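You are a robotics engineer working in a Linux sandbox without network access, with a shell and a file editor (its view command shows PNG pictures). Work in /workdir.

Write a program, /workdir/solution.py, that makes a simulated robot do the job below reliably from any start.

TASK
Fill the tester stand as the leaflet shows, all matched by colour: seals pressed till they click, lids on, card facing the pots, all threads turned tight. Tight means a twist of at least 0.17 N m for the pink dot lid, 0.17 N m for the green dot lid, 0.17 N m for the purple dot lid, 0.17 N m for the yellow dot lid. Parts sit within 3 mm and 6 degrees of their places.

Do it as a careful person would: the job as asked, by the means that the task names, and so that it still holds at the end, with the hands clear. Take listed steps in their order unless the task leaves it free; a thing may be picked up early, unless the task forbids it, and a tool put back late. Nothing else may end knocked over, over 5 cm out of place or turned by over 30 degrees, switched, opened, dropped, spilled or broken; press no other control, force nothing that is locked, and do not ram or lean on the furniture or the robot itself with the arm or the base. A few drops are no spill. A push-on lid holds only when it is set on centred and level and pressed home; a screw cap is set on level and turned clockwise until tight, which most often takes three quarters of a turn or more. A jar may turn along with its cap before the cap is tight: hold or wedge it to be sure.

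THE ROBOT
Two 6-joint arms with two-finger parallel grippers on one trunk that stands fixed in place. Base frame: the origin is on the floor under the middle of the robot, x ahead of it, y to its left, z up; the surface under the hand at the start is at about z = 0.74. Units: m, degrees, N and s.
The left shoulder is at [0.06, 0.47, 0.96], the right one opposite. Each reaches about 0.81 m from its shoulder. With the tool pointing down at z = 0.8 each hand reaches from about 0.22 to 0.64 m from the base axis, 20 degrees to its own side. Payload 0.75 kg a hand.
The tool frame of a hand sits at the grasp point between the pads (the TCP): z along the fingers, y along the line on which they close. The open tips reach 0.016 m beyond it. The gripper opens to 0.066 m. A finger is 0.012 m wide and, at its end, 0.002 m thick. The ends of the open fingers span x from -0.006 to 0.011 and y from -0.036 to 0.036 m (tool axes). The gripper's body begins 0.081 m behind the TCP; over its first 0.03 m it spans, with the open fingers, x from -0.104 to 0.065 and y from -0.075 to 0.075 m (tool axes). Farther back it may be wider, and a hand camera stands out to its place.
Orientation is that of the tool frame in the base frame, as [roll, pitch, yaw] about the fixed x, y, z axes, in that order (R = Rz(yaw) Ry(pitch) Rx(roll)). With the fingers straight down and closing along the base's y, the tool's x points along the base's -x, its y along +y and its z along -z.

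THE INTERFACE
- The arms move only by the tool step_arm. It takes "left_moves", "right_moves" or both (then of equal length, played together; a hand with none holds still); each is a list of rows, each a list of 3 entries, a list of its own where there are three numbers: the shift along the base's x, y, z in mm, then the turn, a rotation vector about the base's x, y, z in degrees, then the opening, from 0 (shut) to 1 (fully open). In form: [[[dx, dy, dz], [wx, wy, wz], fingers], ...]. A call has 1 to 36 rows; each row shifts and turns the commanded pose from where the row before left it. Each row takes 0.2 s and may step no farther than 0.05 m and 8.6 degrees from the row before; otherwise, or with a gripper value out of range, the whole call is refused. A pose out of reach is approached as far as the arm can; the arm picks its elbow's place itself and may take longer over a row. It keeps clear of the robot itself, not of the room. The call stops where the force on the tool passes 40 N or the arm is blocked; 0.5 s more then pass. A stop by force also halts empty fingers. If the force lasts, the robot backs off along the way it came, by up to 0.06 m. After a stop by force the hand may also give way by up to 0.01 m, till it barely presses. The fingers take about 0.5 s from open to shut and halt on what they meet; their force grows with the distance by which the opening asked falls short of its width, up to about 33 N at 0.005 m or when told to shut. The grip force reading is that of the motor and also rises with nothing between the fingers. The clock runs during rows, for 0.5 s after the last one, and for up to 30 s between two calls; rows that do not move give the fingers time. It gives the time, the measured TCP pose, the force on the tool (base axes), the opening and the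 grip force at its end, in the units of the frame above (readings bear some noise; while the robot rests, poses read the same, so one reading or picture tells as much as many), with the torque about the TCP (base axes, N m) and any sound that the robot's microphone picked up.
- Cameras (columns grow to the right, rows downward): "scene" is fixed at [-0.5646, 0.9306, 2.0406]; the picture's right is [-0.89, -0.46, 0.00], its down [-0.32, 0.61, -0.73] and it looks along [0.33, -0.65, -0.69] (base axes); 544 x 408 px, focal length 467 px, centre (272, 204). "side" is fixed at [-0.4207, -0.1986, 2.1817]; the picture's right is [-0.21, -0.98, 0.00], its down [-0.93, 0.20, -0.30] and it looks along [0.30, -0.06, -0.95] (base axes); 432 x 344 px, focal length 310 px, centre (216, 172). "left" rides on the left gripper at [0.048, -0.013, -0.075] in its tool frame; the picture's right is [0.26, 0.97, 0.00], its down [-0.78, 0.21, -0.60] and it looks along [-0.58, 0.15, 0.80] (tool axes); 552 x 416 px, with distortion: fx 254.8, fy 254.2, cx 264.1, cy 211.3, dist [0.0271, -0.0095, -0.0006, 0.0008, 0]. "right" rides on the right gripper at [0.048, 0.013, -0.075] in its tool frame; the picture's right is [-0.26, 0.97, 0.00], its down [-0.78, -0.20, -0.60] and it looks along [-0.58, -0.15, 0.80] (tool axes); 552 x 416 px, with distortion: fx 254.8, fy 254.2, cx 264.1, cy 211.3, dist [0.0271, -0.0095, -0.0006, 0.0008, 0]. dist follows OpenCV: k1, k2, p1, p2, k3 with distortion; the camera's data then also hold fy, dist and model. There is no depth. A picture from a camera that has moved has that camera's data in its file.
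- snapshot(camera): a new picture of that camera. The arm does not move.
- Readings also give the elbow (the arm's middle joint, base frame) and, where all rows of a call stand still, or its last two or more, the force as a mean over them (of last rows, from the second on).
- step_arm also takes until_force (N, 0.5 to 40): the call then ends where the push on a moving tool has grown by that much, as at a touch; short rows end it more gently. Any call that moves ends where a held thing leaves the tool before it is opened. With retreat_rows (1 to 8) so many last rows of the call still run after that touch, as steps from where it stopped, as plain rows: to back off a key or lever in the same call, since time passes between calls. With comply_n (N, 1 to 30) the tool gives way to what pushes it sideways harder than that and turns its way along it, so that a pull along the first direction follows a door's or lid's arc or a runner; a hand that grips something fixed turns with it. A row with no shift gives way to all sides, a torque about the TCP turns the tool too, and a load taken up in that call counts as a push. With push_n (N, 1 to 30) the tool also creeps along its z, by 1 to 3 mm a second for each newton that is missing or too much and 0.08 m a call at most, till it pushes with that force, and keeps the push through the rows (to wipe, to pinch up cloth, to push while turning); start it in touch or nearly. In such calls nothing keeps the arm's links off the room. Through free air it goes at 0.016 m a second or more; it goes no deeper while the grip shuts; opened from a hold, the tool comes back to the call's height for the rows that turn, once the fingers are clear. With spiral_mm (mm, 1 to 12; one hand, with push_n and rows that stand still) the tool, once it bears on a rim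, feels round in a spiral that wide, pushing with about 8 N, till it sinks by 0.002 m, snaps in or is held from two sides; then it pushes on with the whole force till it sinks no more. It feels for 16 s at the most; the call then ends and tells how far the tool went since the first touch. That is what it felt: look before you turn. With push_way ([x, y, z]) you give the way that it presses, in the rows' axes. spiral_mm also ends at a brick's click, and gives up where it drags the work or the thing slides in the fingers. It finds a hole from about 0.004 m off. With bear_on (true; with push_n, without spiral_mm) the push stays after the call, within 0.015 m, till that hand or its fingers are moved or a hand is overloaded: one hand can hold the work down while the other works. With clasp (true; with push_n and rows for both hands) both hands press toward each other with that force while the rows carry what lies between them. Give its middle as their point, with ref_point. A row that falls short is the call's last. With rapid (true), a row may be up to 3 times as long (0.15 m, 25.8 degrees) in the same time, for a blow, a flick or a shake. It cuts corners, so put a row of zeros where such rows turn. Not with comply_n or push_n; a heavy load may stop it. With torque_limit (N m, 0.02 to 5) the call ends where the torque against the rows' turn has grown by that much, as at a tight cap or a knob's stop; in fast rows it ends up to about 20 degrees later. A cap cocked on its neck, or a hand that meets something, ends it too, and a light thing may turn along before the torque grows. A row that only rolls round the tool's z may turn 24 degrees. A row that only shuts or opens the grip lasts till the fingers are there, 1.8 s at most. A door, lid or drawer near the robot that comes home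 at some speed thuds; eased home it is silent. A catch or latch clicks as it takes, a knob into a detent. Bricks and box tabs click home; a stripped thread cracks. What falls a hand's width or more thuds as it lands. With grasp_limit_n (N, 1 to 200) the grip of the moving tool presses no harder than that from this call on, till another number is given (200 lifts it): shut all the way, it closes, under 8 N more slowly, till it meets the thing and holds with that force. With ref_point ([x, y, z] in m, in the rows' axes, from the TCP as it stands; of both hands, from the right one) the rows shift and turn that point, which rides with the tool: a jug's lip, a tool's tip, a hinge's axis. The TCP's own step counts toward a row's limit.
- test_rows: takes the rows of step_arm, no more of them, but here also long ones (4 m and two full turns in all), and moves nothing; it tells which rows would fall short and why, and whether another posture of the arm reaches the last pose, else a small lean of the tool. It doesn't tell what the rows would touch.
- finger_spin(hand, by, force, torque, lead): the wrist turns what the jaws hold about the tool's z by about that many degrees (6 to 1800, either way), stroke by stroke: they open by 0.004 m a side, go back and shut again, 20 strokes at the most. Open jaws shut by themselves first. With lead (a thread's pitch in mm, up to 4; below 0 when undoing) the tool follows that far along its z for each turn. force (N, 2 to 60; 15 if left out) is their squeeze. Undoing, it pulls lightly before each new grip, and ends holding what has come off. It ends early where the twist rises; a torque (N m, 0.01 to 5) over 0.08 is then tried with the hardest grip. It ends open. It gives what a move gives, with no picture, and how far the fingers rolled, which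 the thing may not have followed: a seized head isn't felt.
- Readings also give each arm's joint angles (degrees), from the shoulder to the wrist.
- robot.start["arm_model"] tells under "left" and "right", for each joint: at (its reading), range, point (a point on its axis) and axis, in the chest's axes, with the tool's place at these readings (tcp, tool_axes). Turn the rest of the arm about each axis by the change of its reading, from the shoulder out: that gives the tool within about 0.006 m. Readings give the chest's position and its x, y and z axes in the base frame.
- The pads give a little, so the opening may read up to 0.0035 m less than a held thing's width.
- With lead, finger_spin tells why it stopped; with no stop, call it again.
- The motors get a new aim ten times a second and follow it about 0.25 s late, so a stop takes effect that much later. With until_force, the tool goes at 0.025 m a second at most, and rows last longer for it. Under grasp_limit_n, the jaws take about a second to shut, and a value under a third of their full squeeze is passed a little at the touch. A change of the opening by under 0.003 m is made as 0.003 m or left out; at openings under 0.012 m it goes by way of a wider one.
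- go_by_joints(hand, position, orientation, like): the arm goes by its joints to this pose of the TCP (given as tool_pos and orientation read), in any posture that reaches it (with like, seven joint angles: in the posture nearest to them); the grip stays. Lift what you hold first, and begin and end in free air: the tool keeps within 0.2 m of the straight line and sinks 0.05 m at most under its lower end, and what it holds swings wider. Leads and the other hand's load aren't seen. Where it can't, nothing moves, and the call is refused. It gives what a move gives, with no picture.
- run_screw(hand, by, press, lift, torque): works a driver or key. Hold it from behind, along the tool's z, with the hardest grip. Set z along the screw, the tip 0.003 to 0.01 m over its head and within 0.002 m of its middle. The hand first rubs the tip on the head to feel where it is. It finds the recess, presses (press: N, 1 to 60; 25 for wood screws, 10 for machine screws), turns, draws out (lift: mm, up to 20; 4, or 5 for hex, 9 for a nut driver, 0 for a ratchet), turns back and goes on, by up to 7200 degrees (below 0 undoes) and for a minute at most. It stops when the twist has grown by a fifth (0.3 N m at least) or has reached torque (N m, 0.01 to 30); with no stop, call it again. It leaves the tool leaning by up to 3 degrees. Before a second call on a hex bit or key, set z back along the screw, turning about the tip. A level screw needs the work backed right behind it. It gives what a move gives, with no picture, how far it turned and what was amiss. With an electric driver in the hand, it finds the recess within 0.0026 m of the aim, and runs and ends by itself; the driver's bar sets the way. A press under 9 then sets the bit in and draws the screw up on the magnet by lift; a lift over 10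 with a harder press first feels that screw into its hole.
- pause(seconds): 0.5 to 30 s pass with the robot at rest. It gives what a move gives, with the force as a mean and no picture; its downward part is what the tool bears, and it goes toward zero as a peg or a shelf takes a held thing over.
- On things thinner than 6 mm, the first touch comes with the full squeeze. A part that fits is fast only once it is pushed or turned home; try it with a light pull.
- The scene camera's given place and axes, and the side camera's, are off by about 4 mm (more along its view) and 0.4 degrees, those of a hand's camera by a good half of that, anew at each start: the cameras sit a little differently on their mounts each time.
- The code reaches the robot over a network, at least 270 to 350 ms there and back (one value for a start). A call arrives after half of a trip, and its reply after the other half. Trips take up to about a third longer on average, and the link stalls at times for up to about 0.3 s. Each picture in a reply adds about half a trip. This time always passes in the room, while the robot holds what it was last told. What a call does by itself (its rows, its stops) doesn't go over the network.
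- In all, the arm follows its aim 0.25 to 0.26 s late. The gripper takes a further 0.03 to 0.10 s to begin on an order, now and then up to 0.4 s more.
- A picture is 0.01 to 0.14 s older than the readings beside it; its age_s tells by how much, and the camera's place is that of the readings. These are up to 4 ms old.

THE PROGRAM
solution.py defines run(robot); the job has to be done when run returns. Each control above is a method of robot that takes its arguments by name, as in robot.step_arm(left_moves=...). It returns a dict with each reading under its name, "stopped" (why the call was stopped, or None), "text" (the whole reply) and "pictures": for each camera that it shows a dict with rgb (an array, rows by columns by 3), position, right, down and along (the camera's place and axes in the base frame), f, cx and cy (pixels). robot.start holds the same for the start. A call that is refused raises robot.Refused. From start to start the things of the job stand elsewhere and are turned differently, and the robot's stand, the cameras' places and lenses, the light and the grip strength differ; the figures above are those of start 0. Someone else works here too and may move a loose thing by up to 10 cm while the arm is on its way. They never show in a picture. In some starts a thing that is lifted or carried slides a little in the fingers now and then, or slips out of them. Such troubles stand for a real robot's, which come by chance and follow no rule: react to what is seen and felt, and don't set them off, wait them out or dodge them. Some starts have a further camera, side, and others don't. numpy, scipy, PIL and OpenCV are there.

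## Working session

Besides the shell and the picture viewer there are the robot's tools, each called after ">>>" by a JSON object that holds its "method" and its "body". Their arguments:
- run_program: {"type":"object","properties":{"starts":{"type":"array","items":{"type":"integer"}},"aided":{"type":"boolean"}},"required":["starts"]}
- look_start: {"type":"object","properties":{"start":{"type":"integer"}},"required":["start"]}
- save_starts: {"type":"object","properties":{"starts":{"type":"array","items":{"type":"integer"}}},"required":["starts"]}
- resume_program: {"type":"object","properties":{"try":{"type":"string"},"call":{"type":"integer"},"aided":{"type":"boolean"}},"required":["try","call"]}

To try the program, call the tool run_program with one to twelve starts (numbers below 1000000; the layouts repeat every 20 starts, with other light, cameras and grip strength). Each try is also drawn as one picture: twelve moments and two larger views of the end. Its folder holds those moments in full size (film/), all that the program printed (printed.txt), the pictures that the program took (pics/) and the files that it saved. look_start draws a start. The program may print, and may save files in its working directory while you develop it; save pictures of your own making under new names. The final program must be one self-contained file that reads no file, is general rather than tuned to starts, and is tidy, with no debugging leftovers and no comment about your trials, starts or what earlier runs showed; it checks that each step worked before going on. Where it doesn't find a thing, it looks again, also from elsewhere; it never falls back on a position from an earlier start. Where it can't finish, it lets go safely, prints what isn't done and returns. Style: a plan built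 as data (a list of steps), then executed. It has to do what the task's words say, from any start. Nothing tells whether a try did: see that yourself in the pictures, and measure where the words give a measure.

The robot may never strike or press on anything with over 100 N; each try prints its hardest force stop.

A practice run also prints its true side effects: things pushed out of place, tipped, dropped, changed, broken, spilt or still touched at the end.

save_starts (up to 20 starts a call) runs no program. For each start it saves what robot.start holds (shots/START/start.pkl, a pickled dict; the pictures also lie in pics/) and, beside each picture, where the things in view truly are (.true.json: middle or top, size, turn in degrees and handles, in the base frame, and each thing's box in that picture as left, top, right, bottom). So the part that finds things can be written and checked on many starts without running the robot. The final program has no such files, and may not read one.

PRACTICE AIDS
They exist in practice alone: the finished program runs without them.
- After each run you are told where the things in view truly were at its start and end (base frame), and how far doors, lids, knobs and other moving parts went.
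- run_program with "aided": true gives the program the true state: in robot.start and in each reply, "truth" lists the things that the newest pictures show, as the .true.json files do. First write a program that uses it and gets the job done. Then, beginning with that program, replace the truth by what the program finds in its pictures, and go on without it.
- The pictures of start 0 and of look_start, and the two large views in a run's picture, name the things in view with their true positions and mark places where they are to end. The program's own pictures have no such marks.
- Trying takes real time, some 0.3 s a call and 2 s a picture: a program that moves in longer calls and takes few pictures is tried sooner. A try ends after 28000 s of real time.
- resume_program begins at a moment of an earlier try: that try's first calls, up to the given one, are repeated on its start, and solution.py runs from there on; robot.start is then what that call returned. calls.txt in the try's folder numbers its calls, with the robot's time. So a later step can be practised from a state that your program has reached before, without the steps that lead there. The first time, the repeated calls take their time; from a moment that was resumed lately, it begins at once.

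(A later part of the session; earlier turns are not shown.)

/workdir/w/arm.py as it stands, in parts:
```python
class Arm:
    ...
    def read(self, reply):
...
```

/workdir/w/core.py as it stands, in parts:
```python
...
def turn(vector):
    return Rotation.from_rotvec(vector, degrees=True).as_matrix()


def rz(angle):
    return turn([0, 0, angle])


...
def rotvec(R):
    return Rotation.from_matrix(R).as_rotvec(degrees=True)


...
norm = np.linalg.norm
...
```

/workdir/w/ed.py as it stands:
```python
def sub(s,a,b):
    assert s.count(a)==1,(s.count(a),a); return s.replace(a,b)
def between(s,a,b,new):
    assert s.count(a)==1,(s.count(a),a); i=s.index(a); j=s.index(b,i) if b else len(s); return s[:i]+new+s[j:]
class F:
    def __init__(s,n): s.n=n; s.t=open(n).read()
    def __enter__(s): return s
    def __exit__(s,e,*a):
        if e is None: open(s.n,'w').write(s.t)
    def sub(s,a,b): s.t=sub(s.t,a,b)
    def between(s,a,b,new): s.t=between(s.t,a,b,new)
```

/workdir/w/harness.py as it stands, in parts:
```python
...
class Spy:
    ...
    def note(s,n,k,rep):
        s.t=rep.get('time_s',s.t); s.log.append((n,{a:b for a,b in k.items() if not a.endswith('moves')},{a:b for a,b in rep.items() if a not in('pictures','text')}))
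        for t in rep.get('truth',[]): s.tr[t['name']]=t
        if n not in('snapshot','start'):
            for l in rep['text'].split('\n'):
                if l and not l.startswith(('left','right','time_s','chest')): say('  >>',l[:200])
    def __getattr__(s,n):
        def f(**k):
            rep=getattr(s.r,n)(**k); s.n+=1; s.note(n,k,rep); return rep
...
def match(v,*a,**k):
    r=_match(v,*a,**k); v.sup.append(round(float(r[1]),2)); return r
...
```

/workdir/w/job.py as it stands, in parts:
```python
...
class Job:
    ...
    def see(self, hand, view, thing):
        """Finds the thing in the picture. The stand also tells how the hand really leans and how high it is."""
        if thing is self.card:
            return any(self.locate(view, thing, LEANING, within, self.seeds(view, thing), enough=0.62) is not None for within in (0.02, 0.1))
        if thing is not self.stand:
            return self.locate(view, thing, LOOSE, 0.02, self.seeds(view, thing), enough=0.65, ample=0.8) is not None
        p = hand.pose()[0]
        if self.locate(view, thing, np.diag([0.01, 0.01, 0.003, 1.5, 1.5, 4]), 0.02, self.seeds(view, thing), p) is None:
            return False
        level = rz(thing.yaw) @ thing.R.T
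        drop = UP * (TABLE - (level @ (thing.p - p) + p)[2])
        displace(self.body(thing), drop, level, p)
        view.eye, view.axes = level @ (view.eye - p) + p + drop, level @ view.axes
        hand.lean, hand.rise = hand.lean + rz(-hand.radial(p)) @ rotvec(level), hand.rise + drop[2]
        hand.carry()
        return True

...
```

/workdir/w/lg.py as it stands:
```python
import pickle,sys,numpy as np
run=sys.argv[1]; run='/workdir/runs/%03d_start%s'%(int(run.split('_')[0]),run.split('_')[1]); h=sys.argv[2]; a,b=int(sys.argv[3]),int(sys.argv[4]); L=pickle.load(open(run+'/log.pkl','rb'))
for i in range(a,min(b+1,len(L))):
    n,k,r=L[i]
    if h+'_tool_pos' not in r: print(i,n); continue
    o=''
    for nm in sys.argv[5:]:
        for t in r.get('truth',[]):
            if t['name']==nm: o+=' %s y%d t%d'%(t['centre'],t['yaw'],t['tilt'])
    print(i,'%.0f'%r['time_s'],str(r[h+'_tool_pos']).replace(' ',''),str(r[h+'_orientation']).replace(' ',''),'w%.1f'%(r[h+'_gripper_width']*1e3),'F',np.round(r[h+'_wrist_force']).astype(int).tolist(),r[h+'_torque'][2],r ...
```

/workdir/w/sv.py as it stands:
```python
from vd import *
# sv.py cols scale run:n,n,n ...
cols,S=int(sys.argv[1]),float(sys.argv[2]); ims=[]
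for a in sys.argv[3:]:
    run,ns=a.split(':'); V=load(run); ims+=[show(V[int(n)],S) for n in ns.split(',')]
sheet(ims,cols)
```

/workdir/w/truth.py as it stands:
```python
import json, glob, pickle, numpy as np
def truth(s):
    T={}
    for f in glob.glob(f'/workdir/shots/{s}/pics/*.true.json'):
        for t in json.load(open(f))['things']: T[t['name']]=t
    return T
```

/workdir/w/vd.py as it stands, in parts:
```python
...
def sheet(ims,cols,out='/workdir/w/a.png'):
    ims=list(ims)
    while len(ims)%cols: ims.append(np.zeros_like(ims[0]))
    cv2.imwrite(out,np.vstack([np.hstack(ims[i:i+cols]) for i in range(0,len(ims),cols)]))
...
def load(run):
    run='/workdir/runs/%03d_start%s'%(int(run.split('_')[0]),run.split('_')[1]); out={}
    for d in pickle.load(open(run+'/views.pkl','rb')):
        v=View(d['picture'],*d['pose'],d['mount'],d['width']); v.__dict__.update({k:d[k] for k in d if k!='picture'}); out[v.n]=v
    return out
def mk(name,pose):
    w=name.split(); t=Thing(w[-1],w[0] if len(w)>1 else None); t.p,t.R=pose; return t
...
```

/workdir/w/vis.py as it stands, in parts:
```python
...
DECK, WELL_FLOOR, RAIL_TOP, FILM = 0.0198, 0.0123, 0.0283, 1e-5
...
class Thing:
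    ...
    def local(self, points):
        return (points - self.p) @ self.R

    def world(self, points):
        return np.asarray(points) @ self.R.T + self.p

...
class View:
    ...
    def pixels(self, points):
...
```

```bash
cd /workdir/w; sed -i "s/if l and not l.startswith(('left','right','time_s','chest'))/if l and not l.startswith(('left','right','time_s','chest','stops so far'))/" harness.py; for d in ../runs/021*; do sed -i '/stops so far/d' $d/trace.txt; done; python lg.py 21_17 left 558 586 'header card' | cut -c1-170; python sv.py 2 1.5 21_17:558,565,574,582
```

```text
558 snapshot
559 879 [0.607,0.3564,0.8847] [-178.9,7.7,93.8] w30.1 F [-9, 2, 0] -0.07    [0.61, 0.309, 0.794] y-91 t3
560 881 [0.6067,0.3568,0.8496] [-177.9,7.2,94.0] w30.1 F [0, 0, 2] 0.08    [0.61, 0.309, 0.794] y-91 t3
561 882 [0.6077,0.3551,0.8442] [-178.7,7.1,93.7] w30.1 F [6, 1, 1] 0.02    [0.61, 0.309, 0.794] y-91 t3
562 883 [0.6089,0.3551,0.844] [-179.0,7.1,93.7] w30.1 F [6, -1, 0] -0.04    [0.61, 0.309, 0.794] y-91 t3
563 884 [0.6086,0.3551,0.8441] [-179.0,7.0,93.7] w0.8 F [-2, 0, 1] -0.01    [0.607, 0.309, 0.794] y-91 t1
564 886 [0.6067,0.3558,0.8675] [-178.0,6.7,93.8] w0.8 F [1, 0, -4] -0.05    [0.604, 0.314, 0.805] y-91 t6
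565 snapshot
566 888 [0.6052,0.3561,0.9236] [-177.9,6.7,93.7] w0.8 F [1, 0, -4] -0.08    [0.603, 0.315, 0.861] y-90 t6
567 891 [0.4319,0.0895,0.925] [-178.9,15.1,92.1] w0.8 F [-6, 6, 0] -0.09    [0.431, 0.042, 0.866] y-93 t3
568 892 [0.4316,0.0898,0.9146] [-179.0,15.3,92.5] w0.8 F [0, -1, 1] 0.09    [0.431, 0.043, 0.856] y-92 t3
569 snapshot
570 894 [0.435,0.0912,0.8815] [-178.5,14.0,94.8] w0.8 F [1, 0, 2] -0.07    [0.435, 0.045, 0.822] y-90 t2
571 895 [0.4346,0.0913,0.8739] [-179.0,13.9,94.3] w0.8 F [1, 0, 2] 0.07    [0.435, 0.046, 0.814] y-91 t2
572 snapshot
573 897 [0.4349,0.0905,0.8733] [-178.9,14.1,94.8] w0.8 F [-2, 4, 2] -0.1    [0.435, 0.045, 0.814] y-90 t2
574 snapshot
575 899 [0.4355,0.089,0.8726] [-179.1,14.7,94.6] w0.8 F [1, 0, 2] -0.01    [0.435, 0.043, 0.813] y-91 t3
576 snapshot
577 901 [0.4353,0.0888,0.8723] [-179.0,14.6,95.0] w0.8 F [-1, 2, 2] -0.13    [0.435, 0.042, 0.813] y-90 t3
578 904 [0.4357,0.0893,0.8663] [-178.9,14.4,95.0] w0.8 F [-2, 3, 7] -0.09    [0.435, 0.041, 0.81] y-91 t6
579 snapshot
580 907 [0.4344,0.0948,0.8666] [-179.7,17.1,94.6] w0.8 F [4, -6, 2] 0.03    [0.434, 0.044, 0.812] y-91 t9
581 909 [0.4405,0.0902,0.8646] [179.3,12.5,94.5] w1.3 F [-7, 7, 14] -0.06    [0.438, 0.042, 0.809] y-91 t6
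582 snapshot
583 911 [0.4352,0.0906,0.8696] [180.0,11.8,94.4] w1.0 F [0, 0, -4] -0.09    [0.435, 0.042, 0.814] y-91 t6
584 913 [0.435,0.0923,0.921] [179.9,11.5,94.3] w0.8 F [0, 0, -3] -0.03    [0.437, 0.044, 0.865] y-90 t6
585 914 [0.4353,0.0929,0.9107] [-179.8,14.0,94.9] w0.8 F [8, -6, -1] 0.06    [0.437, 0.043, 0.856] y-90 t8
586 snapshot
```

View /workdir/w/a.png

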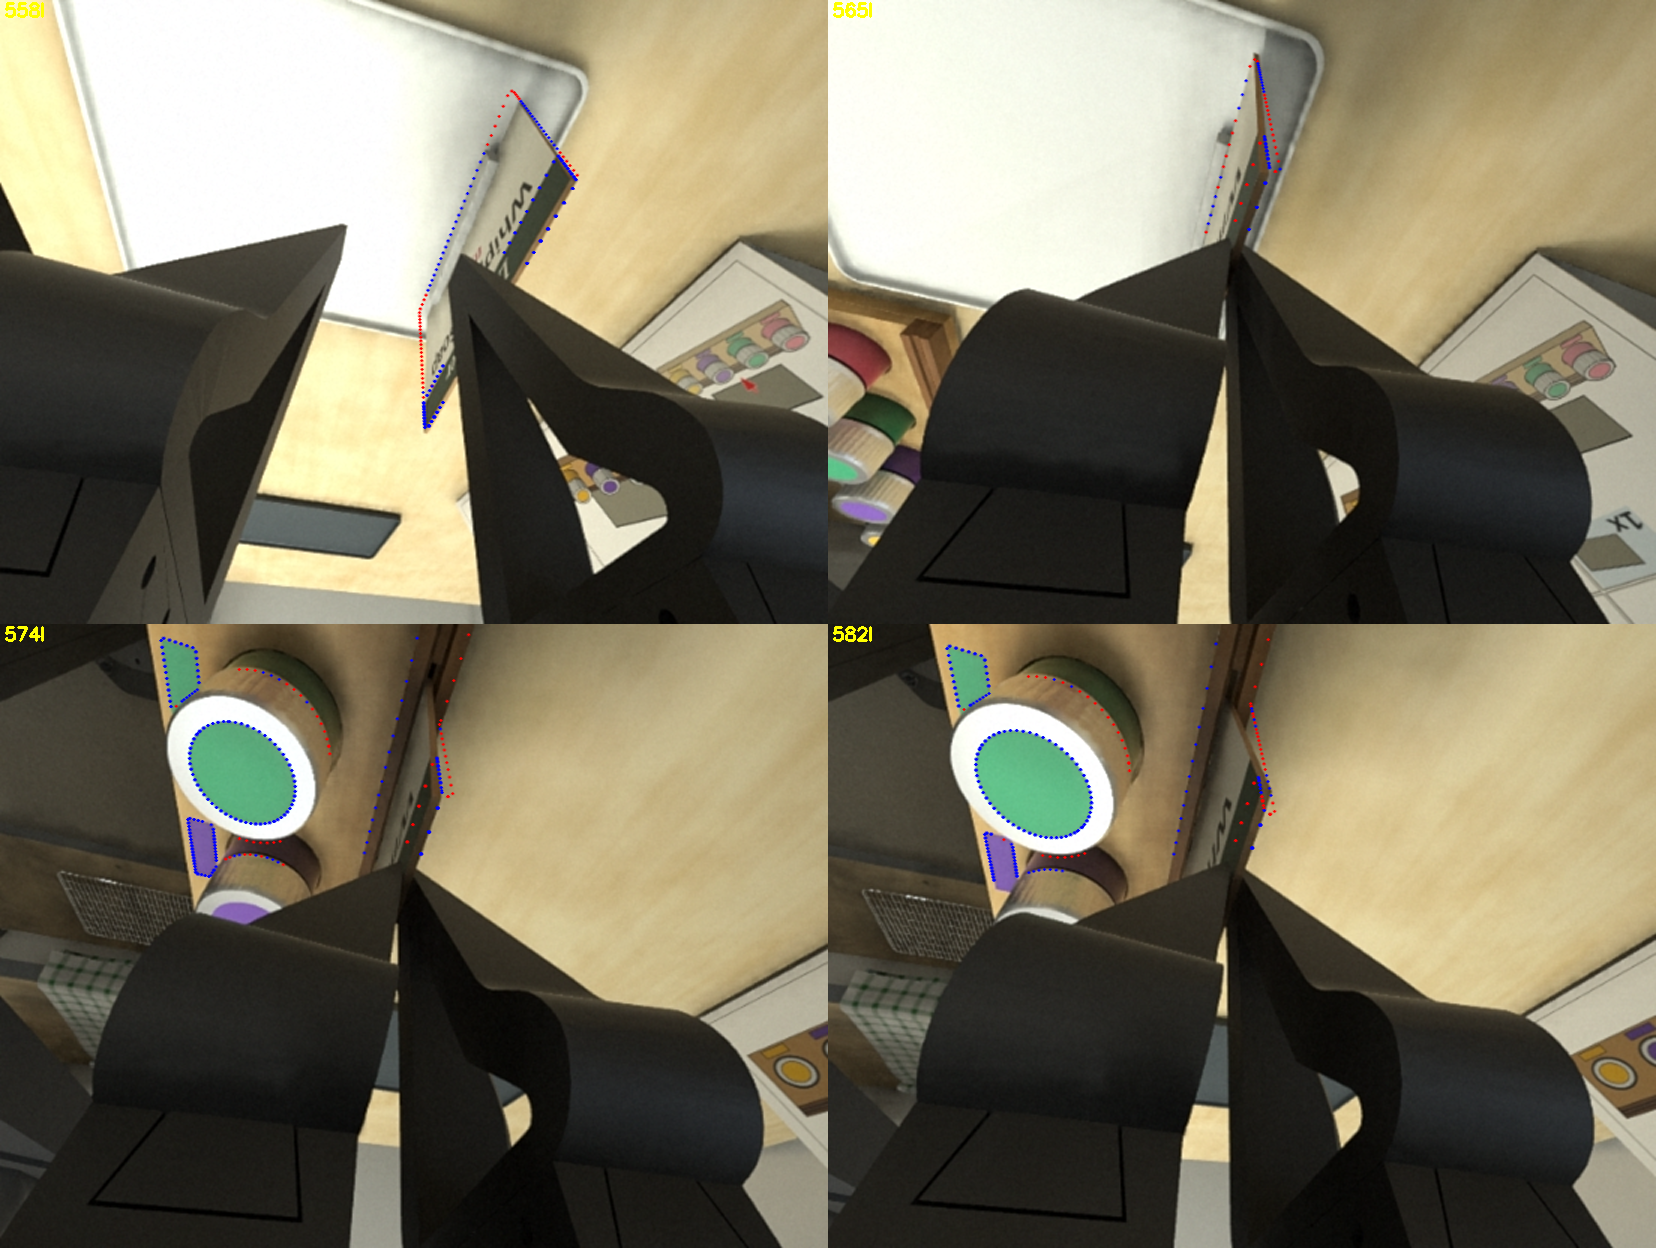

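```bash
cd /workdir/w; for s in 7 10; do sed -n '/===== 22/,$p' ../runs/021_start$s/trace.txt | grep -v held | cut -c1-130 | head -22; done;  python lg.py 21_7 left 692 709 'header card' | grep -v snap| cut -c1-150;  python lg.py 21_10 left 550 558 'header card' | grep -v snap| cut -c1-150
```

```text
[683 1040s] ===== 22 insert_card
[685 1045s] approach left card
[688 1049s]   l see card [0.9] d[5.6,-1.3,0.4] tilt3.9 err[5.3,0.1,1.4] yaw0.4
[688 1049s]   q [-20.  31.  79. -10.  69.  72.] left lean[ 1.  -1.5 -0. ] roll-1.1 rise0.1
[692 1055s]   settled off [0.4,0.3,-0.4]
[695 1059s]   l see card [0.72] d[-0.5,7.7,-2.9] tilt5.7 err[3.3,5.8,11.3] yaw0.3
[699 1064s]   l see stand [0.96] d[-4.2,0.3,0.4] tilt0.5 err[1.1,-2.2,0.4] yaw-0.0
[699 1064s]   l see card [0.82] d[-0.6,1.8,-0.6] tilt3.2 err[-0.2,2.0,10.8] yaw0.6
[702 1068s]   l see stand [0.86] d[1.1,0.4,0.9] tilt0.3 err[2.3,-0.1,0.9] yaw0.1
[702 1068s]   l see card [0.79] d[-0.7,1.6,-0.7] tilt4.8 err[0.4,1.5,9.7] yaw0.2
[704 1070s]   l see stand [0.87] d[-0.2,-0.3,-0.2] tilt0.0 err[1.3,-0.3,-0.2] yaw0.0
[704 1070s]   l see card [0.79] d[-0.8,0.4,-0.1] tilt4.6 err[-0.9,2.1,9.4] yaw0.0
[707 1074s]   l see stand [0.88] d[0.3,0.6,-0.0] tilt0.2 err[1.5,0.4,-0.0] yaw-0.2
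[707 1074s]   l see card [0.83] d[-0.9,1.6,-0.5] tilt3.9 err[-1.8,3.7,8.6] yaw0.1
[710 1079s]   l see stand [0.88] d[-0.5,-0.4,-0.5] tilt0.2 err[0.5,0.0,-0.5] yaw-0.1
[710 1079s]   l see card [0.47, 0.36, 0.46, 0.46, 0.51, 0.57, 0.55, 0.64] d[-1.2,-5.0,-5.0] tilt2.9 err[3.6,2.7,1.6] yaw0.0
[710 1079s] TROUBLE the card sticks in the slot
[714 1084s]   l see stand [0.94] d[-0.3,-0.2,-0.9] tilt0.4 err[0.4,1.1,-0.9] yaw0.0
[714 1084s]   l see card [0.8] d[0.1,3.5,0.6] tilt2.6 err[-1.2,4.6,3.4] yaw-0.0
[717 1088s]   l see stand [0.89] d[-0.0,1.0,0.8] tilt0.2 err[1.7,1.8,0.8] yaw0.2
[717 1088s]   l see card [0.85] d[-0.6,-0.4,0.8] tilt6.1 err[-1.0,1.1,3.7] yaw-0.7
[719 1090s]   l see stand [0.89] d[0.8,-0.4,0.2] tilt0.1 err[2.4,0.8,0.2] yaw0.3
[542 853s] ===== 22 insert_card
[544 858s] approach left card
[547 863s]   l see card [0.8] d[-0.3,4.1,-0.1] tilt1.7 err[-1.3,3.9,-0.0] yaw0.2
[547 863s]   q [-13.   9. 112.  -8.  59.  78.] left lean[ 1.1 -0.6  0. ] roll-0.3 rise-2.5
[551 869s]   settled off [-0.5,0.0,-0.1]
[554 872s]   l see card [0.82] d[0.3,-2.4,0.5] tilt0.1 err[1.4,0.4,0.2] yaw1.0
[558 878s]   l see stand [0.22, 0.16, 0.15] NO
[558 878s]   l see card [0.95] d[0.2,-0.2,-0.1] tilt5.2 err[-0.3,-5.2,2.3] yaw0.0
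[558 878s] find stand
[561 888s]   r see stand [0.88] d[4.6,-0.9,-1.3] tilt0.2 err[7.6,-5.8,-1.3] yaw-1.0
[561 888s] TROUBLE the stand is not where it was
[563 892s]   z 1.0095
[567 899s]   l see stand [0.02, 0.02, 0.0] NO
[567 899s]   l see card [0.96] d[0.1,-0.1,-0.0] tilt4.8 err[-0.1,-5.4,2.8] yaw0.3
[567 899s] find stand
[570 908s]   r see stand [0.89] d[-0.4,-0.0,-0.2] tilt0.1 err[7.8,-4.8,-0.2] yaw-1.0
[570 908s] TROUBLE the stand is not where it was
[572 913s]   z 1.0094
[576 920s]   l see stand [0.07, 0.07, 0.04] NO
[576 920s]   l see card [0.95] d[0.1,-0.2,0.1] tilt4.9 err[-0.0,-5.7,2.8] yaw0.6
[576 920s] find stand
[579 930s]   r see stand [0.87] d[0.3,-0.2,0.5] tilt0.2 err[8.5,-5.3,0.5] yaw-0.9
692 1055 [0.5599,0.2652,0.8425] [177.6,10.1,89.1] w30.0 F [-1, 1, 1] -0.04    [0.561, 0.22, 0.794] y-90 t3
693 1057 [0.5601,0.2643,0.8425] [177.6,10.4,89.2] w0.8 F [1, 0, 2] 0.03    [0.562, 0.219, 0.794] y-90 t3
694 1059 [0.5595,0.2669,0.8698] [177.9,9.7,88.8] w0.8 F [1, 0, -3] -0.03    [0.562, 0.226, 0.808] y-90 t5
696 1060 [0.5596,0.2669,0.9237] [177.8,9.6,88.9] w0.8 F [0, 1, -4] -0.06    [0.562, 0.227, 0.862] y-90 t5
697 1063 [0.3938,-0.0094,0.9197] [-178.7,18.3,88.4] w0.8 F [-6, 8, -1] -0.05    [0.391, -0.06, 0.864] y-91 t4
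698 1064 [0.3977,-0.0094,0.9113] [-178.7,18.3,88.3] w0.8 F [1, -2, 1] 0.02    [0.395, -0.06, 0.856] y-92 t4
700 1066 [0.392,-0.0017,0.8778] [-179.2,19.8,90.5] w0.8 F [8, -9, -1] 0.0    [0.391, -0.054, 0.824] y-89 t6
701 1068 [0.3926,-0.0047,0.8761] [-179.2,20.5,90.8] w0.8 F [-5, 6, 0] 0.03    [0.392, -0.057, 0.823] y-89 t7
703 1070 [0.393,-0.0047,0.8758] [-179.3,20.5,90.6] w0.8 F [3, -3, 0] 0.01    [0.392, -0.057, 0.822] y-89 t7
705 1072 [0.3921,-0.0031,0.8749] [-179.0,20.0,90.8] w0.8 F [-2, 3, 0] -0.02    [0.391, -0.055, 0.821] y-89 t6
706 1074 [0.3939,-0.0053,0.864] [-178.9,20.1,90.9] w0.8 F [1, -1, 1] 0.02    [0.393, -0.057, 0.81] y-89 t6
708 1077 [0.3905,0.0026,0.864] [179.1,21.8,90.0] w0.8 F [5, -8, -1] 0.03    [0.391, -0.051, 0.812] y-90 t8
709 1079 [0.3988,-0.0012,0.8626] [178.5,17.4,90.5] w1.6 F [-7, 12, 13] 0.01    [0.396, -0.052, 0.809] y-89 t7
550 868 [0.4562,0.3652,0.8459] [-178.8,5.5,92.3] w29.6 F [1, 0, 1] -0.09    [0.459, 0.322, 0.794] y-88 t3
551 869 [0.456,0.3658,0.8459] [-178.8,5.3,92.3] w29.6 F [-1, 1, 1] -0.01    [0.459, 0.322, 0.794] y-88 t3
552 871 [0.4565,0.3667,0.8456] [-178.9,5.1,92.3] w0.8 F [-1, 0, 0] -0.03    [0.457, 0.322, 0.794] y-88 t1
553 872 [0.4572,0.3665,0.8763] [-179.0,5.0,92.7] w0.8 F [0, 0, -3] -0.04    [0.458, 0.323, 0.824] y-88 t1
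555 874 [0.4571,0.3666,0.9257] [-179.1,5.1,92.8] w0.8 F [1, 0, -3] -0.04    [0.458, 0.323, 0.874] y-88 t1
556 877 [0.2999,0.0587,0.9264] [-178.6,8.9,89.0] w0.8 F [-3, 5, -1] -0.09    [0.299, 0.012, 0.877] y-91 t4
557 878 [0.3031,0.0598,0.9162] [-178.4,9.3,90.0] w0.8 F [0, -1, 2] 0.01    [0.303, 0.013, 0.867] y-90 t4
```

```bash
cd /workdir/w; sed -n '/===== 20/,/TROUBLE/p' ../runs/021_start10/trace.txt | tail -6 | cut -c1-150; sed -n '/===== 16/,/TROUBLE/p' ../runs/021_start1/trace.txt | tail -6 | cut -c1-150;  python sv.py 2 1 21_10:558,554,489 21_1:372 || python -c "
from vd import *
print(list(load('21_10')), list(load('21_1')))"
```

```text
[491 768s]   r see yellow lid [0.07, 0.07, 0.52, 0.8] d[-2.4,0.6,-8.0] tilt2.2 err[0.5,-4.3,-25.3]
[491 768s]   held [4.8,1.6,29.6] w 0.0496
[494 772s]   r see stand [0.0, 0.99] d[1.2,11.8,-15.1] tilt2.1 err[1.5,-6.2,-15.1] yaw-0.4
[494 772s]   r see yellow lid [0.05, 0.95] d[2.1,-0.6,8.1] tilt2.5 err[2.3,-4.6,-3.3]
[494 772s]   held [3.1,0.1,21.5] w 0.0496
[494 772s] TROUBLE the stand is not where it was
[363 576s]   r see green lid [1.0] d[0.0,0.1,1.7] tilt0.6 err[0.2,-2.7,6.8]
[363 576s]   held [3.5,0.1,27.5] w 0.049
[367 583s]   r see stand [0.34, 0.93] d[14.3,-6.2,4.5] tilt0.7 err[4.9,-5.2,4.5] yaw0.2
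[367 583s]   r see green lid [1.0] d[-0.1,0.0,-0.0] tilt0.6 err[4.4,-6.9,-0.1]
[367 583s]   held [3.5,0.1,27.5] w 0.049
[367 583s] TROUBLE the stand is not where it was
[4, 6, 8, 10, 12, 14, 16, 18, 21, 23, 25, 27, 29, 33, 35, 48, 51, 57, 61, 64, 66, 72, 76, 82, 86, 89, 91, 99, 103, 109, 113, 116, 122, 126, 132, 136, 139, 141, 147, 152, 154, 160, 164, 167, 169, 175, 180, 192, 194, 200, 204, 207, 213, 218, 230, 232, 238, 242, 245, 251, 253, 264, 266, 272, 276, 279, 285, 287, 298, 300, 306, 310, 313, 319, 324, 344, 359, 361, 367, 371, 374, 376, 382, 387, 407, 422, 428, 432, 435, 443, 445, 465, 479, 481, 487, 491, 494, 497, 500, 506, 508, 528, 530, 547, 554, 558, 561, 567, 570, 576, 579, 585, 588] [4, 6, 8, 10, 12, 14, 17, 19, 21, 23, 25, 29, 42, 45, 51, 55, 58, 60, 67, 71, 77, 81, 84, 86, 92, 96, 98, 104, 108, 111, 117, 121, 123, 129, 133, 136, 138, 144, 149, 155, 159, 162, 164, 166, 172, 177, 189, 191, 197, 201, 204, 206, 212, 217, 229, 235, 239, 242, 248, 250, 261, 267, 271, 274, 280, 282, 293, 299, 303, 306, 308, 315, 320, 340, 355, 357, 363, 367, 370, 373, 379, 384, 404, 419, 425, 429, 432, 434, 441, 443, 463, 476, 496, 510, 516, 520, 523, 529, 531, 551, 566, 575, 584]Traceback (most recent call last):
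  File "/workdir/w/sv.py", line 5, in <module>
    run,ns=a.split(':'); V=load(run); ims+=[show(V[int(n)],S) for n in ns.split(',')]
                                                 ~^^^^^^^^
KeyError: 489
```

```bash
cd /workdir/w; grep -E "^\[(48[5-9]|49[0-4]) " ../runs/021_start10/trace.txt | cut -c1-150;  grep -E "^\[(35[4-9]|36[0-7]) " ../runs/021_start1/trace.txt | cut -c1-150; python sv.py 2 1.2 21_10:558,487,491 21_1:363
```

```text
[487 763s]   r see yellow lid [1.0] d[0.9,0.2,0.6] tilt1.2 err[-0.4,-2.9,-9.0]
[487 763s]   held [3.1,-0.3,21.6] w 0.0496
[491 768s]   r see stand [0.98] d[-0.5,-0.2,0.2] tilt23.5 err[0.3,-11.7,0.2] yaw-0.3
[491 768s]   r see yellow lid [0.07, 0.07, 0.52, 0.8] d[-2.4,0.6,-8.0] tilt2.2 err[0.5,-4.3,-25.3]
[491 768s]   held [4.8,1.6,29.6] w 0.0496
[494 772s]   r see stand [0.0, 0.99] d[1.2,11.8,-15.1] tilt2.1 err[1.5,-6.2,-15.1] yaw-0.4
[494 772s]   r see yellow lid [0.05, 0.95] d[2.1,-0.6,8.1] tilt2.5 err[2.3,-4.6,-3.3]
[494 772s]   held [3.1,0.1,21.5] w 0.0496
[494 772s] TROUBLE the stand is not where it was
[355 566s]   r see green lid [1.0] d[-0.3,-3.4,8.2] tilt0.0 err[0.4,-1.7,7.6]
[357 568s]   r see green lid [1.0] d[0.1,0.9,-0.7] tilt0.0 err[0.5,-0.8,6.9]
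[357 568s]   q [22. 46. 67. -2. 71.  1.] right lean[ 2.2 -2.9 -0. ] roll0.3 rise5.3
[360 573s]   settled off [0.9,0.6,4.6]
[363 576s]   r see green lid [1.0] d[0.0,0.1,1.7] tilt0.6 err[0.2,-2.7,6.8]
[363 576s]   held [3.5,0.1,27.5] w 0.049
[367 583s]   r see stand [0.34, 0.93] d[14.3,-6.2,4.5] tilt0.7 err[4.9,-5.2,4.5] yaw0.2
[367 583s]   r see green lid [1.0] d[-0.1,0.0,-0.0] tilt0.6 err[4.4,-6.9,-0.1]
[367 583s]   held [3.5,0.1,27.5] w 0.049
[367 583s] TROUBLE the stand is not where it was
```

View /workdir/w/a.png

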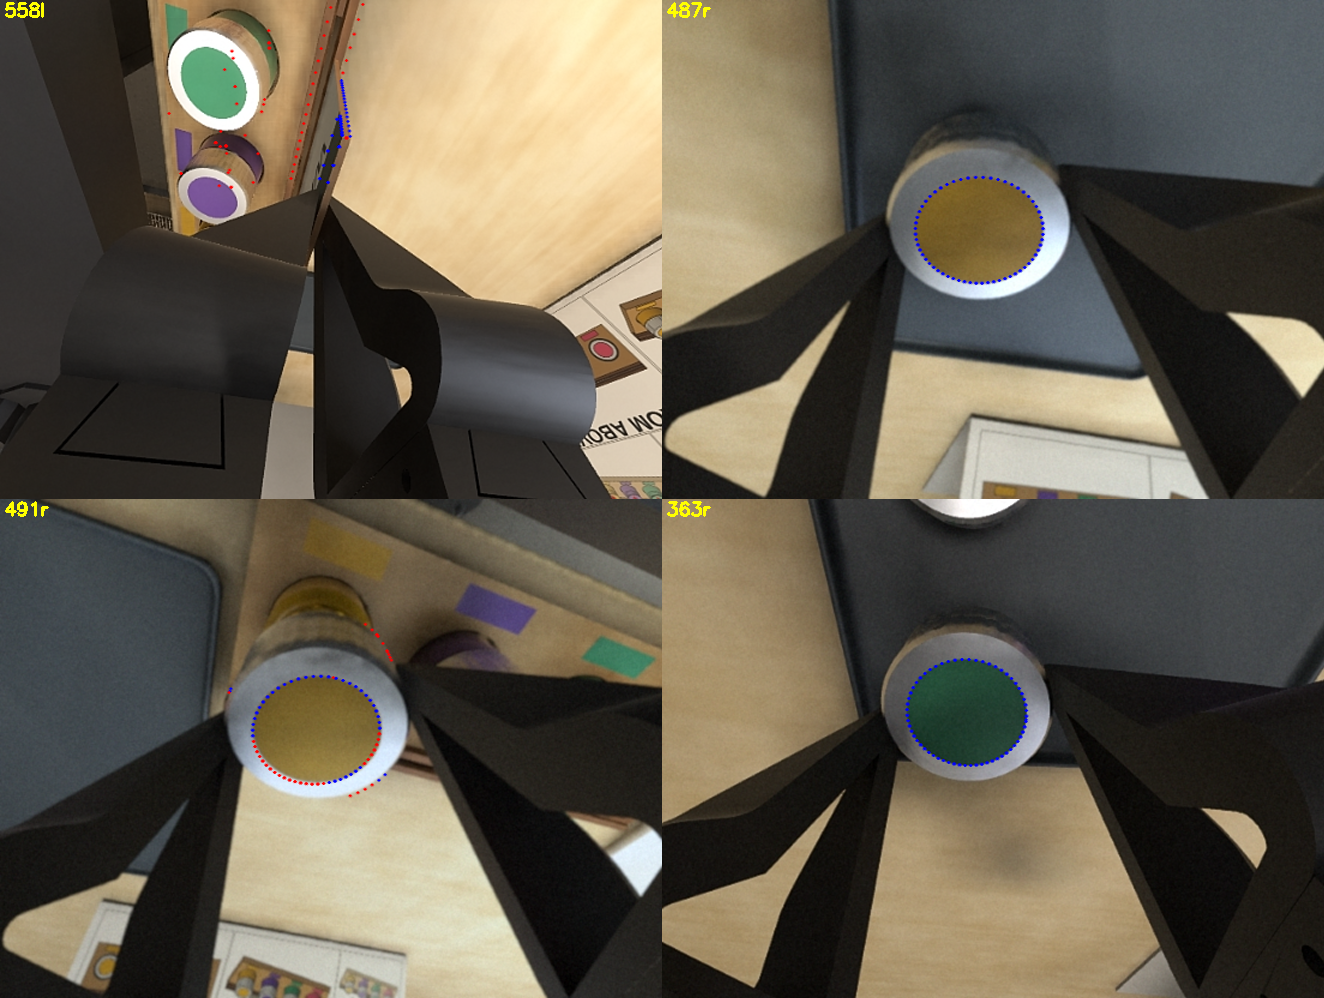

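```bash
cd /workdir/w; cat > p.py <<'EOF'
from ed import *
with F('job.py') as f:
    f.sub("level = rz(thing.yaw) @ thing.R.T","level = turn(rotvec(rz(thing.yaw) @ thing.R.T))")
EOF
python p.py; cat > tw.py <<'EOF'
import pickle,sys,numpy as np,re
# per lid: relative yaw history during screw_on
for run in sys.argv[1:]:
    d='/workdir/runs/%03d_start%s'%(int(run.split('_')[0]),run.split('_')[1]); L=pickle.load(open(d+'/log.pkl','rb')); T=open(d+'/trace.txt').read().split('\n')
    col=None; last=0
    for l in T:
        m=re.match(r'\[(\d+) ',l); n=int(m.group(1)) if m else 0
        if '=====' in l: col=l.split()[-1]; first=n
        if 'contact' in l: c=n; con=l.split()[-1]
        if 'twists' in l:
            def rel(i):
                for j in range(i,0,-1):
                    t={t['name']:t for t in L[j][2].get('truth',[])}
                    if col+' dot lid' in t and col+' pot' in t: return t[col+' pot']['yaw']-t[col+' dot lid']['yaw'],t[col+' pot']['yaw'],t[col+' dot lid']['yaw']
            w=lambda a:int((a+180)%360-180)
            h='left' if 'left_moves' in str(L[c]) else None
            r0=rel(first)[0]; rc=rel(c)
            hand=max(('left','right'),key=lambda h:np.linalg.norm(L[c+1][2][h+'_wrist_force']))
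            print(run,col[:3],hand[0],'con',con,'rundown',w(rc[0]-r0-513),'| rel',[w(rel(i)[0]-r0-513) for i in range(c+1,n+1)],'pot',[w(rc[1]-rel(i)[1]) for i in range(c+1,n-1)],'F',[int(np.linalg.norm(L[i][2][hand+'_wrist_force'])) for i in range(c+1,n-1)],l.split('twists')[1].split('idle')[0].replace('0.','.'))
EOF
python tw.py 21_10 21_17 21_1 21_7 | sed 's/, / /g'; grep -E "stopped" ../runs/021_start1/trace.txt | cut -c1-110
```

```text
21_10 pin l con -0.5 rundown 3 | rel [3 18 19 22 21 21] pot [0 5 23 41] F [29 29 32 34]  [.28 .36 .34] 
21_10 gre l con -1.3 rundown 5 | rel [5 14 18 18 19 19] pot [1 2 10 29] F [31 30 32 36]  [.19 .23 .32] 
21_10 pur r con -1.9 rundown 2 | rel [2 14 16 18 19 18] pot [1 8 26 43] F [36 31 37 26]  [.28 .27 .22] 
21_10 yel r con 0.1 rundown -18 | rel [-18 2 21 39 53 57 57 57] pot [0 0 1 2 8 23] F [34 26 30 32 36 34]  [.04 .04 .19 .26 .23] 
21_17 pin l con -0.7 rundown 1 | rel [2 16 16 18 20 20 20 20] pot [0 6 26 44 62 70] F [30 32 37 34 36 4]  [.17 .21 .24 .21] 
21_17 gre l con -0.1 rundown 1 | rel [1 15 17 19 20 20 20] pot [0 6 24 42 61] F [33 35 37 35 37]  [.13 .17 .23 .27] 
21_17 pur l con -0.3 rundown 9 | rel [9 16 18 20 20 20] pot [1 14 32 50] F [36 31 36 34]  [.19 .19 .28] 
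21_17 yel r con -0.3 rundown 4 | rel [4 16 28 28 28 28] pot [0 7 15 23] F [31 30 33 35]  [.2  .27 .38] 
21_1 pin l con 0.9 rundown 1 | rel [2 11 17 20 20 20] pot [-1 1 3 2] F [32 30 38 3]  [.2  .25] 
21_1 gre l con -0.9 rundown 4 | rel [4 11 16 18 17 17] pot [-1 1 2 1] F [31 32 36 4]  [.2 .3] 
21_1 pur r con 0.8 rundown 5 | rel [5 11 11 11] pot [0 3] F [31 3]  [] 
21_1 pur r con 1.1 rundown 12 | rel [12 28 27 27 27 28] pot [0 3 7 13] F [33 38 24 27]  [.51 .26 .26] 
21_1 yel r con -0.4 rundown 10 | rel [10 20 21 21 21 21 21] pot [0 9 13 17 19] F [32 36 4 6 7]  [.33 .   .03 .06 .03] 
21_7 pin l con 1.0 rundown 6 | rel [5 16 15 20 22 21 21] pot [1 3 21 34 51] F [33 29 34 36 35]  [.19 .21 .21 .3 ] 
21_7 gre r con 0.5 rundown 4 | rel [5 20 20 20 20 20 20] pot [0 2 5 9 13] F [33 34 32 32 35]  [.21 .19 .19 .33] 
21_7 pur r con 2.0 rundown 3 | rel [3 20 21 21 22 22 22 22] pot [0 3 11 18 32 51] F [33 25 31 32 35 36]  [.12 .06 .24 .22 .16] 
21_7 yel r con -0.5 rundown 3 | rel [3 14 16 18 24 26 27 26] pot [0 9 26 44 57 75] F [32 29 32 32 36 36]  [.23 .27 .14 .3  .3 ] 
[348 554s]   >> stopped in row 3 (left hand): the force on the tool passed its limit at 46 N (the readings are
[412 668s]   >> stopped in row 3 (left hand): the force on the tool passed its limit at 43 N (the readings are
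[469 768s]   >> stopped in row 4 (right hand): the force on the tool passed its limit at 40 N (the readings ar
```

```bash
cd /workdir/w; cat > hs.py <<'EOF'
import sys,re
for run in sys.argv[1:]:
    d='/workdir/runs/%03d_start%s'%(int(run.split('_')[0]),run.split('_')[1]); o=[]
    for l in open(d+'/trace.txt'):
        if '=====' in l and 'set_on' in l: w=l.split(); o.append(' | '+w[-1][:2]+w[-2][0]+':')
        if '=====' in l and 'card' in l: break
        if ' held ' in l: v=eval(l.split('held ')[1].split()[0]); o.append(' %.0f,%.0f'%(v[0],v[2]))
    print(run,''.join(o))
EOF
python hs.py 21_10 21_17 21_1 21_7
```

```text
21_10  | pip: 3,34 3,34 3,35 3,34 | grp: 3,34 1,32 3,36 3,36 | pup: 3,34 2,34 2,34 | yep: 6,34 7,34 6,34 6,34 | pis: 6,24 6,25 6,25 7,24 | grs: 2,23 2,23 2,23 | pus: 3,24 3,24 3,24 | yes: 3,25 3,24 3,24 | pil: 4,20 5,20 5,20 | grl: 2,20 2,20 2,20 2,20 | pul: 2,22 3,22 3,22 | yel: 3,22 5,30 3,22 3,22 3,22
21_17  | pip: 4,32 4,32 4,32 | grp: 4,33 4,33 4,33 4,33 | pup: 3,34 4,34 4,34 4,33 | yep: 6,34 6,34 5,34 5,34 | pis: 14,24 13,25 14,24 14,24 14,24 | grs: 4,24 4,25 3,25 | pus: 6,23 6,24 6,23 6,23 | yes: 2,23 1,24 1,24 | pil: 10,17 11,16 11,16 11,16 | grl: 7,23 8,22 8,22 | pul: 2,22 2,21 2,22 3,21 3,21 3,21 | yel: 4,24 4,24 4,24 5,24 5,24
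21_1  | pip: 4,32 4,33 4,33 5,32 | grp: 4,34 3,34 3,34 3,34 | pup: 4,33 4,33 4,32 | yep: 8,33 8,33 8,33 8,33 | pis: 7,24 7,25 6,25 7,25 7,24 | grs: 2,24 2,24 2,24 2,24 | pus: 3,24 3,24 3,24 | yes: 3,23 2,24 2,24 | pil: 7,22 7,22 7,22 7,22 | grl: 4,28 4,28 4,27 4,27 | pul: 2,22 2,23 2,22 2,22 | yel: 3,19 3,19 3,19
21_7  | pip: 3,35 3,35 3,34 | grp: 1,34 2,34 2,34 2,33 | pup: 6,36 6,36 6,36 6,36 | yep: 17,29 18,28 18,28 | pis: 6,27 6,27 6,27 6,27 | grs: 3,24 3,24 3,24 3,24 | pus: 3,25 2,27 2,27 2,27 | yes: 4,24 3,23 3,23 | pil: 2,22 2,22 2,22 2,21 | grl: 3,26 3,26 3,26 3,26 3,27 3,26 | pul: 3,21 3,21 4,21 4,21 | yel: 3,25 4,25 4,25 4,25
```

```bash
cd /workdir/w; cat > t7.py <<'EOF'
from vd import *
ims=[]
for run,ns in (('21_10',(35,160,200)),('21_7',(None,))):
    V=load(run)
    for n in ns:
        if n is None: continue
        v=V[n]; name,st,en,body,eye=[f for f in v.fits if f[0]=='stand'][0]; v.eye,v.axes=eye; s=mk('stand',en['stand'])
        X,Y=np.meshgrid(np.arange(-.16,.16,.0002),np.arange(.062,.032,-.0002)); P=s.world(np.stack([X,Y,0*X+RAIL_TOP],-1))
        im=cv2.remap(np.ascontiguousarray(v.picture['rgb'][:,:,::-1]),v.pixels(P).astype(np.float32),None,cv2.INTER_CUBIC); im=np.uint8(np.clip(im*1.8,0,255))
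        for x in (-.075,.075): cv2.line(im,(int((x+.16)/.0002),0),(int((x+.16)/.0002),50),(255,255,0),1)
        for y in (.046,.048):
            for x in (0,500,800,1100,1560): cv2.line(im,(x,int((.062-y)/.0002)),(x+30,int((.062-y)/.0002)),(255,255,0),1)
        ims.append(im); print(n,s.local(v.eye))
sheet(ims,1)
EOF
python t7.py
```

```text
35 [ 0.0113 -0.0529  0.1454]Traceback (most recent call last):
  File "/workdir/w/t7.py", line 7, in <module>
    v=V[n]; name,st,en,body,eye=[f for f in v.fits if f[0]=='stand'][0]; v.eye,v.axes=eye; s=mk('stand',en['stand'])
                                ~~~~~~~~~~~~~~~~~~~~~~~~~~~~~~~~~~~~^^^
IndexError: list index out of range
```

```bash
cd /workdir/w; sed -i "s/(('21_10',(35,160,200)),('21_7',(None,)))/(('21_10',(35,48,66,139)),('21_1',(29,60,138)))/" t7.py; python t7.py
```

```text
35 [ 0.0113 -0.0529  0.1454]
48 [-0.116  -0.058   0.3397]
66 [-0.1015 -0.0546  0.1324]
139 [ 0.1186 -0.0631  0.1272]
29 [-0.0177  0.0861  0.1161]
60 [-0.0934 -0.051   0.1333]
138 [ 0.0568 -0.0428  0.1195]
```

View /workdir/w/a.png

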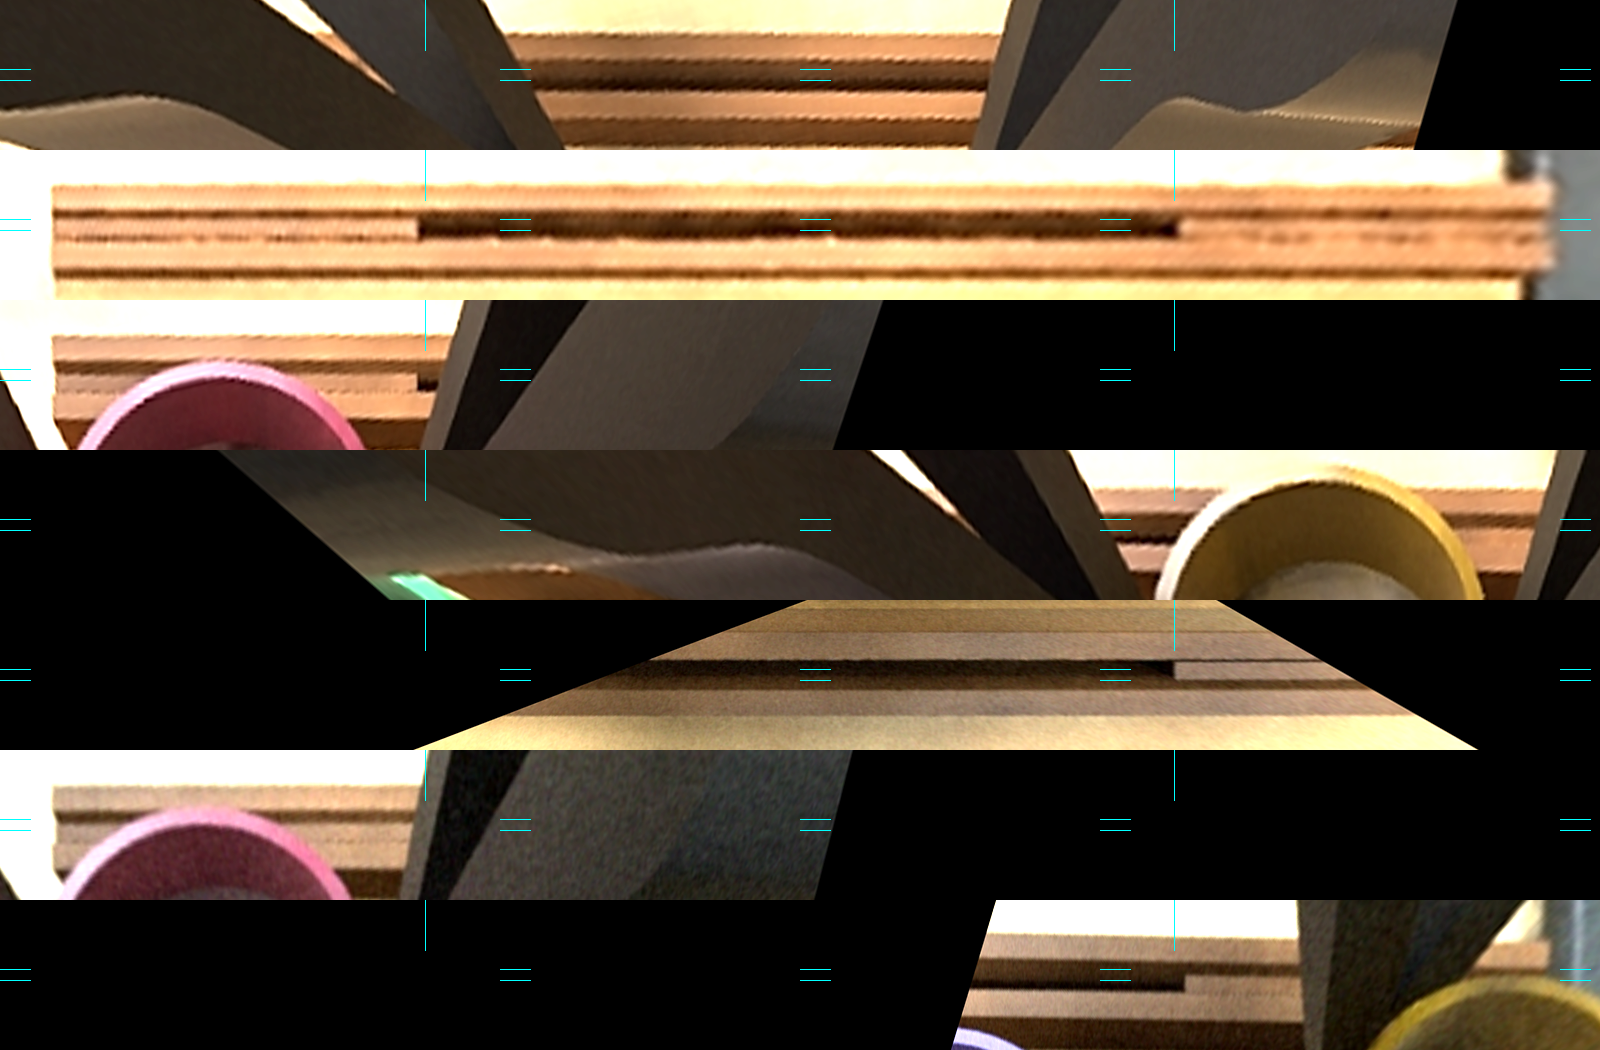

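```bash
cd /workdir/w; cat > t8.py <<'EOF'
from vd import *
ims=[]
for run,ns in (('21_17',(565,569,574,582,586)),('21_7',(695,699,704,710,714)),('21_10',(554,558))):
    V=load(run)
    for n in ns:
        v=V[n]; p,R=v.pose
        # crop round the card, enlarged
        c=v.pixels(p+R@[.03,0,.03]).astype(int); x0=c[0]-45
        im=np.ascontiguousarray(v.picture['rgb'][0:190,x0:x0+90,::-1]); im=cv2.resize(im,None,fx=3,fy=3,interpolation=cv2.INTER_CUBIC); im=np.uint8(255*(im/255.)**.7)
        cv2.putText(im,str(n),(4,16),0,.6,(0,255,255),2); ims.append(im)
sheet(ims,6)
EOF
python t8.py
```

```text
(no output)
```

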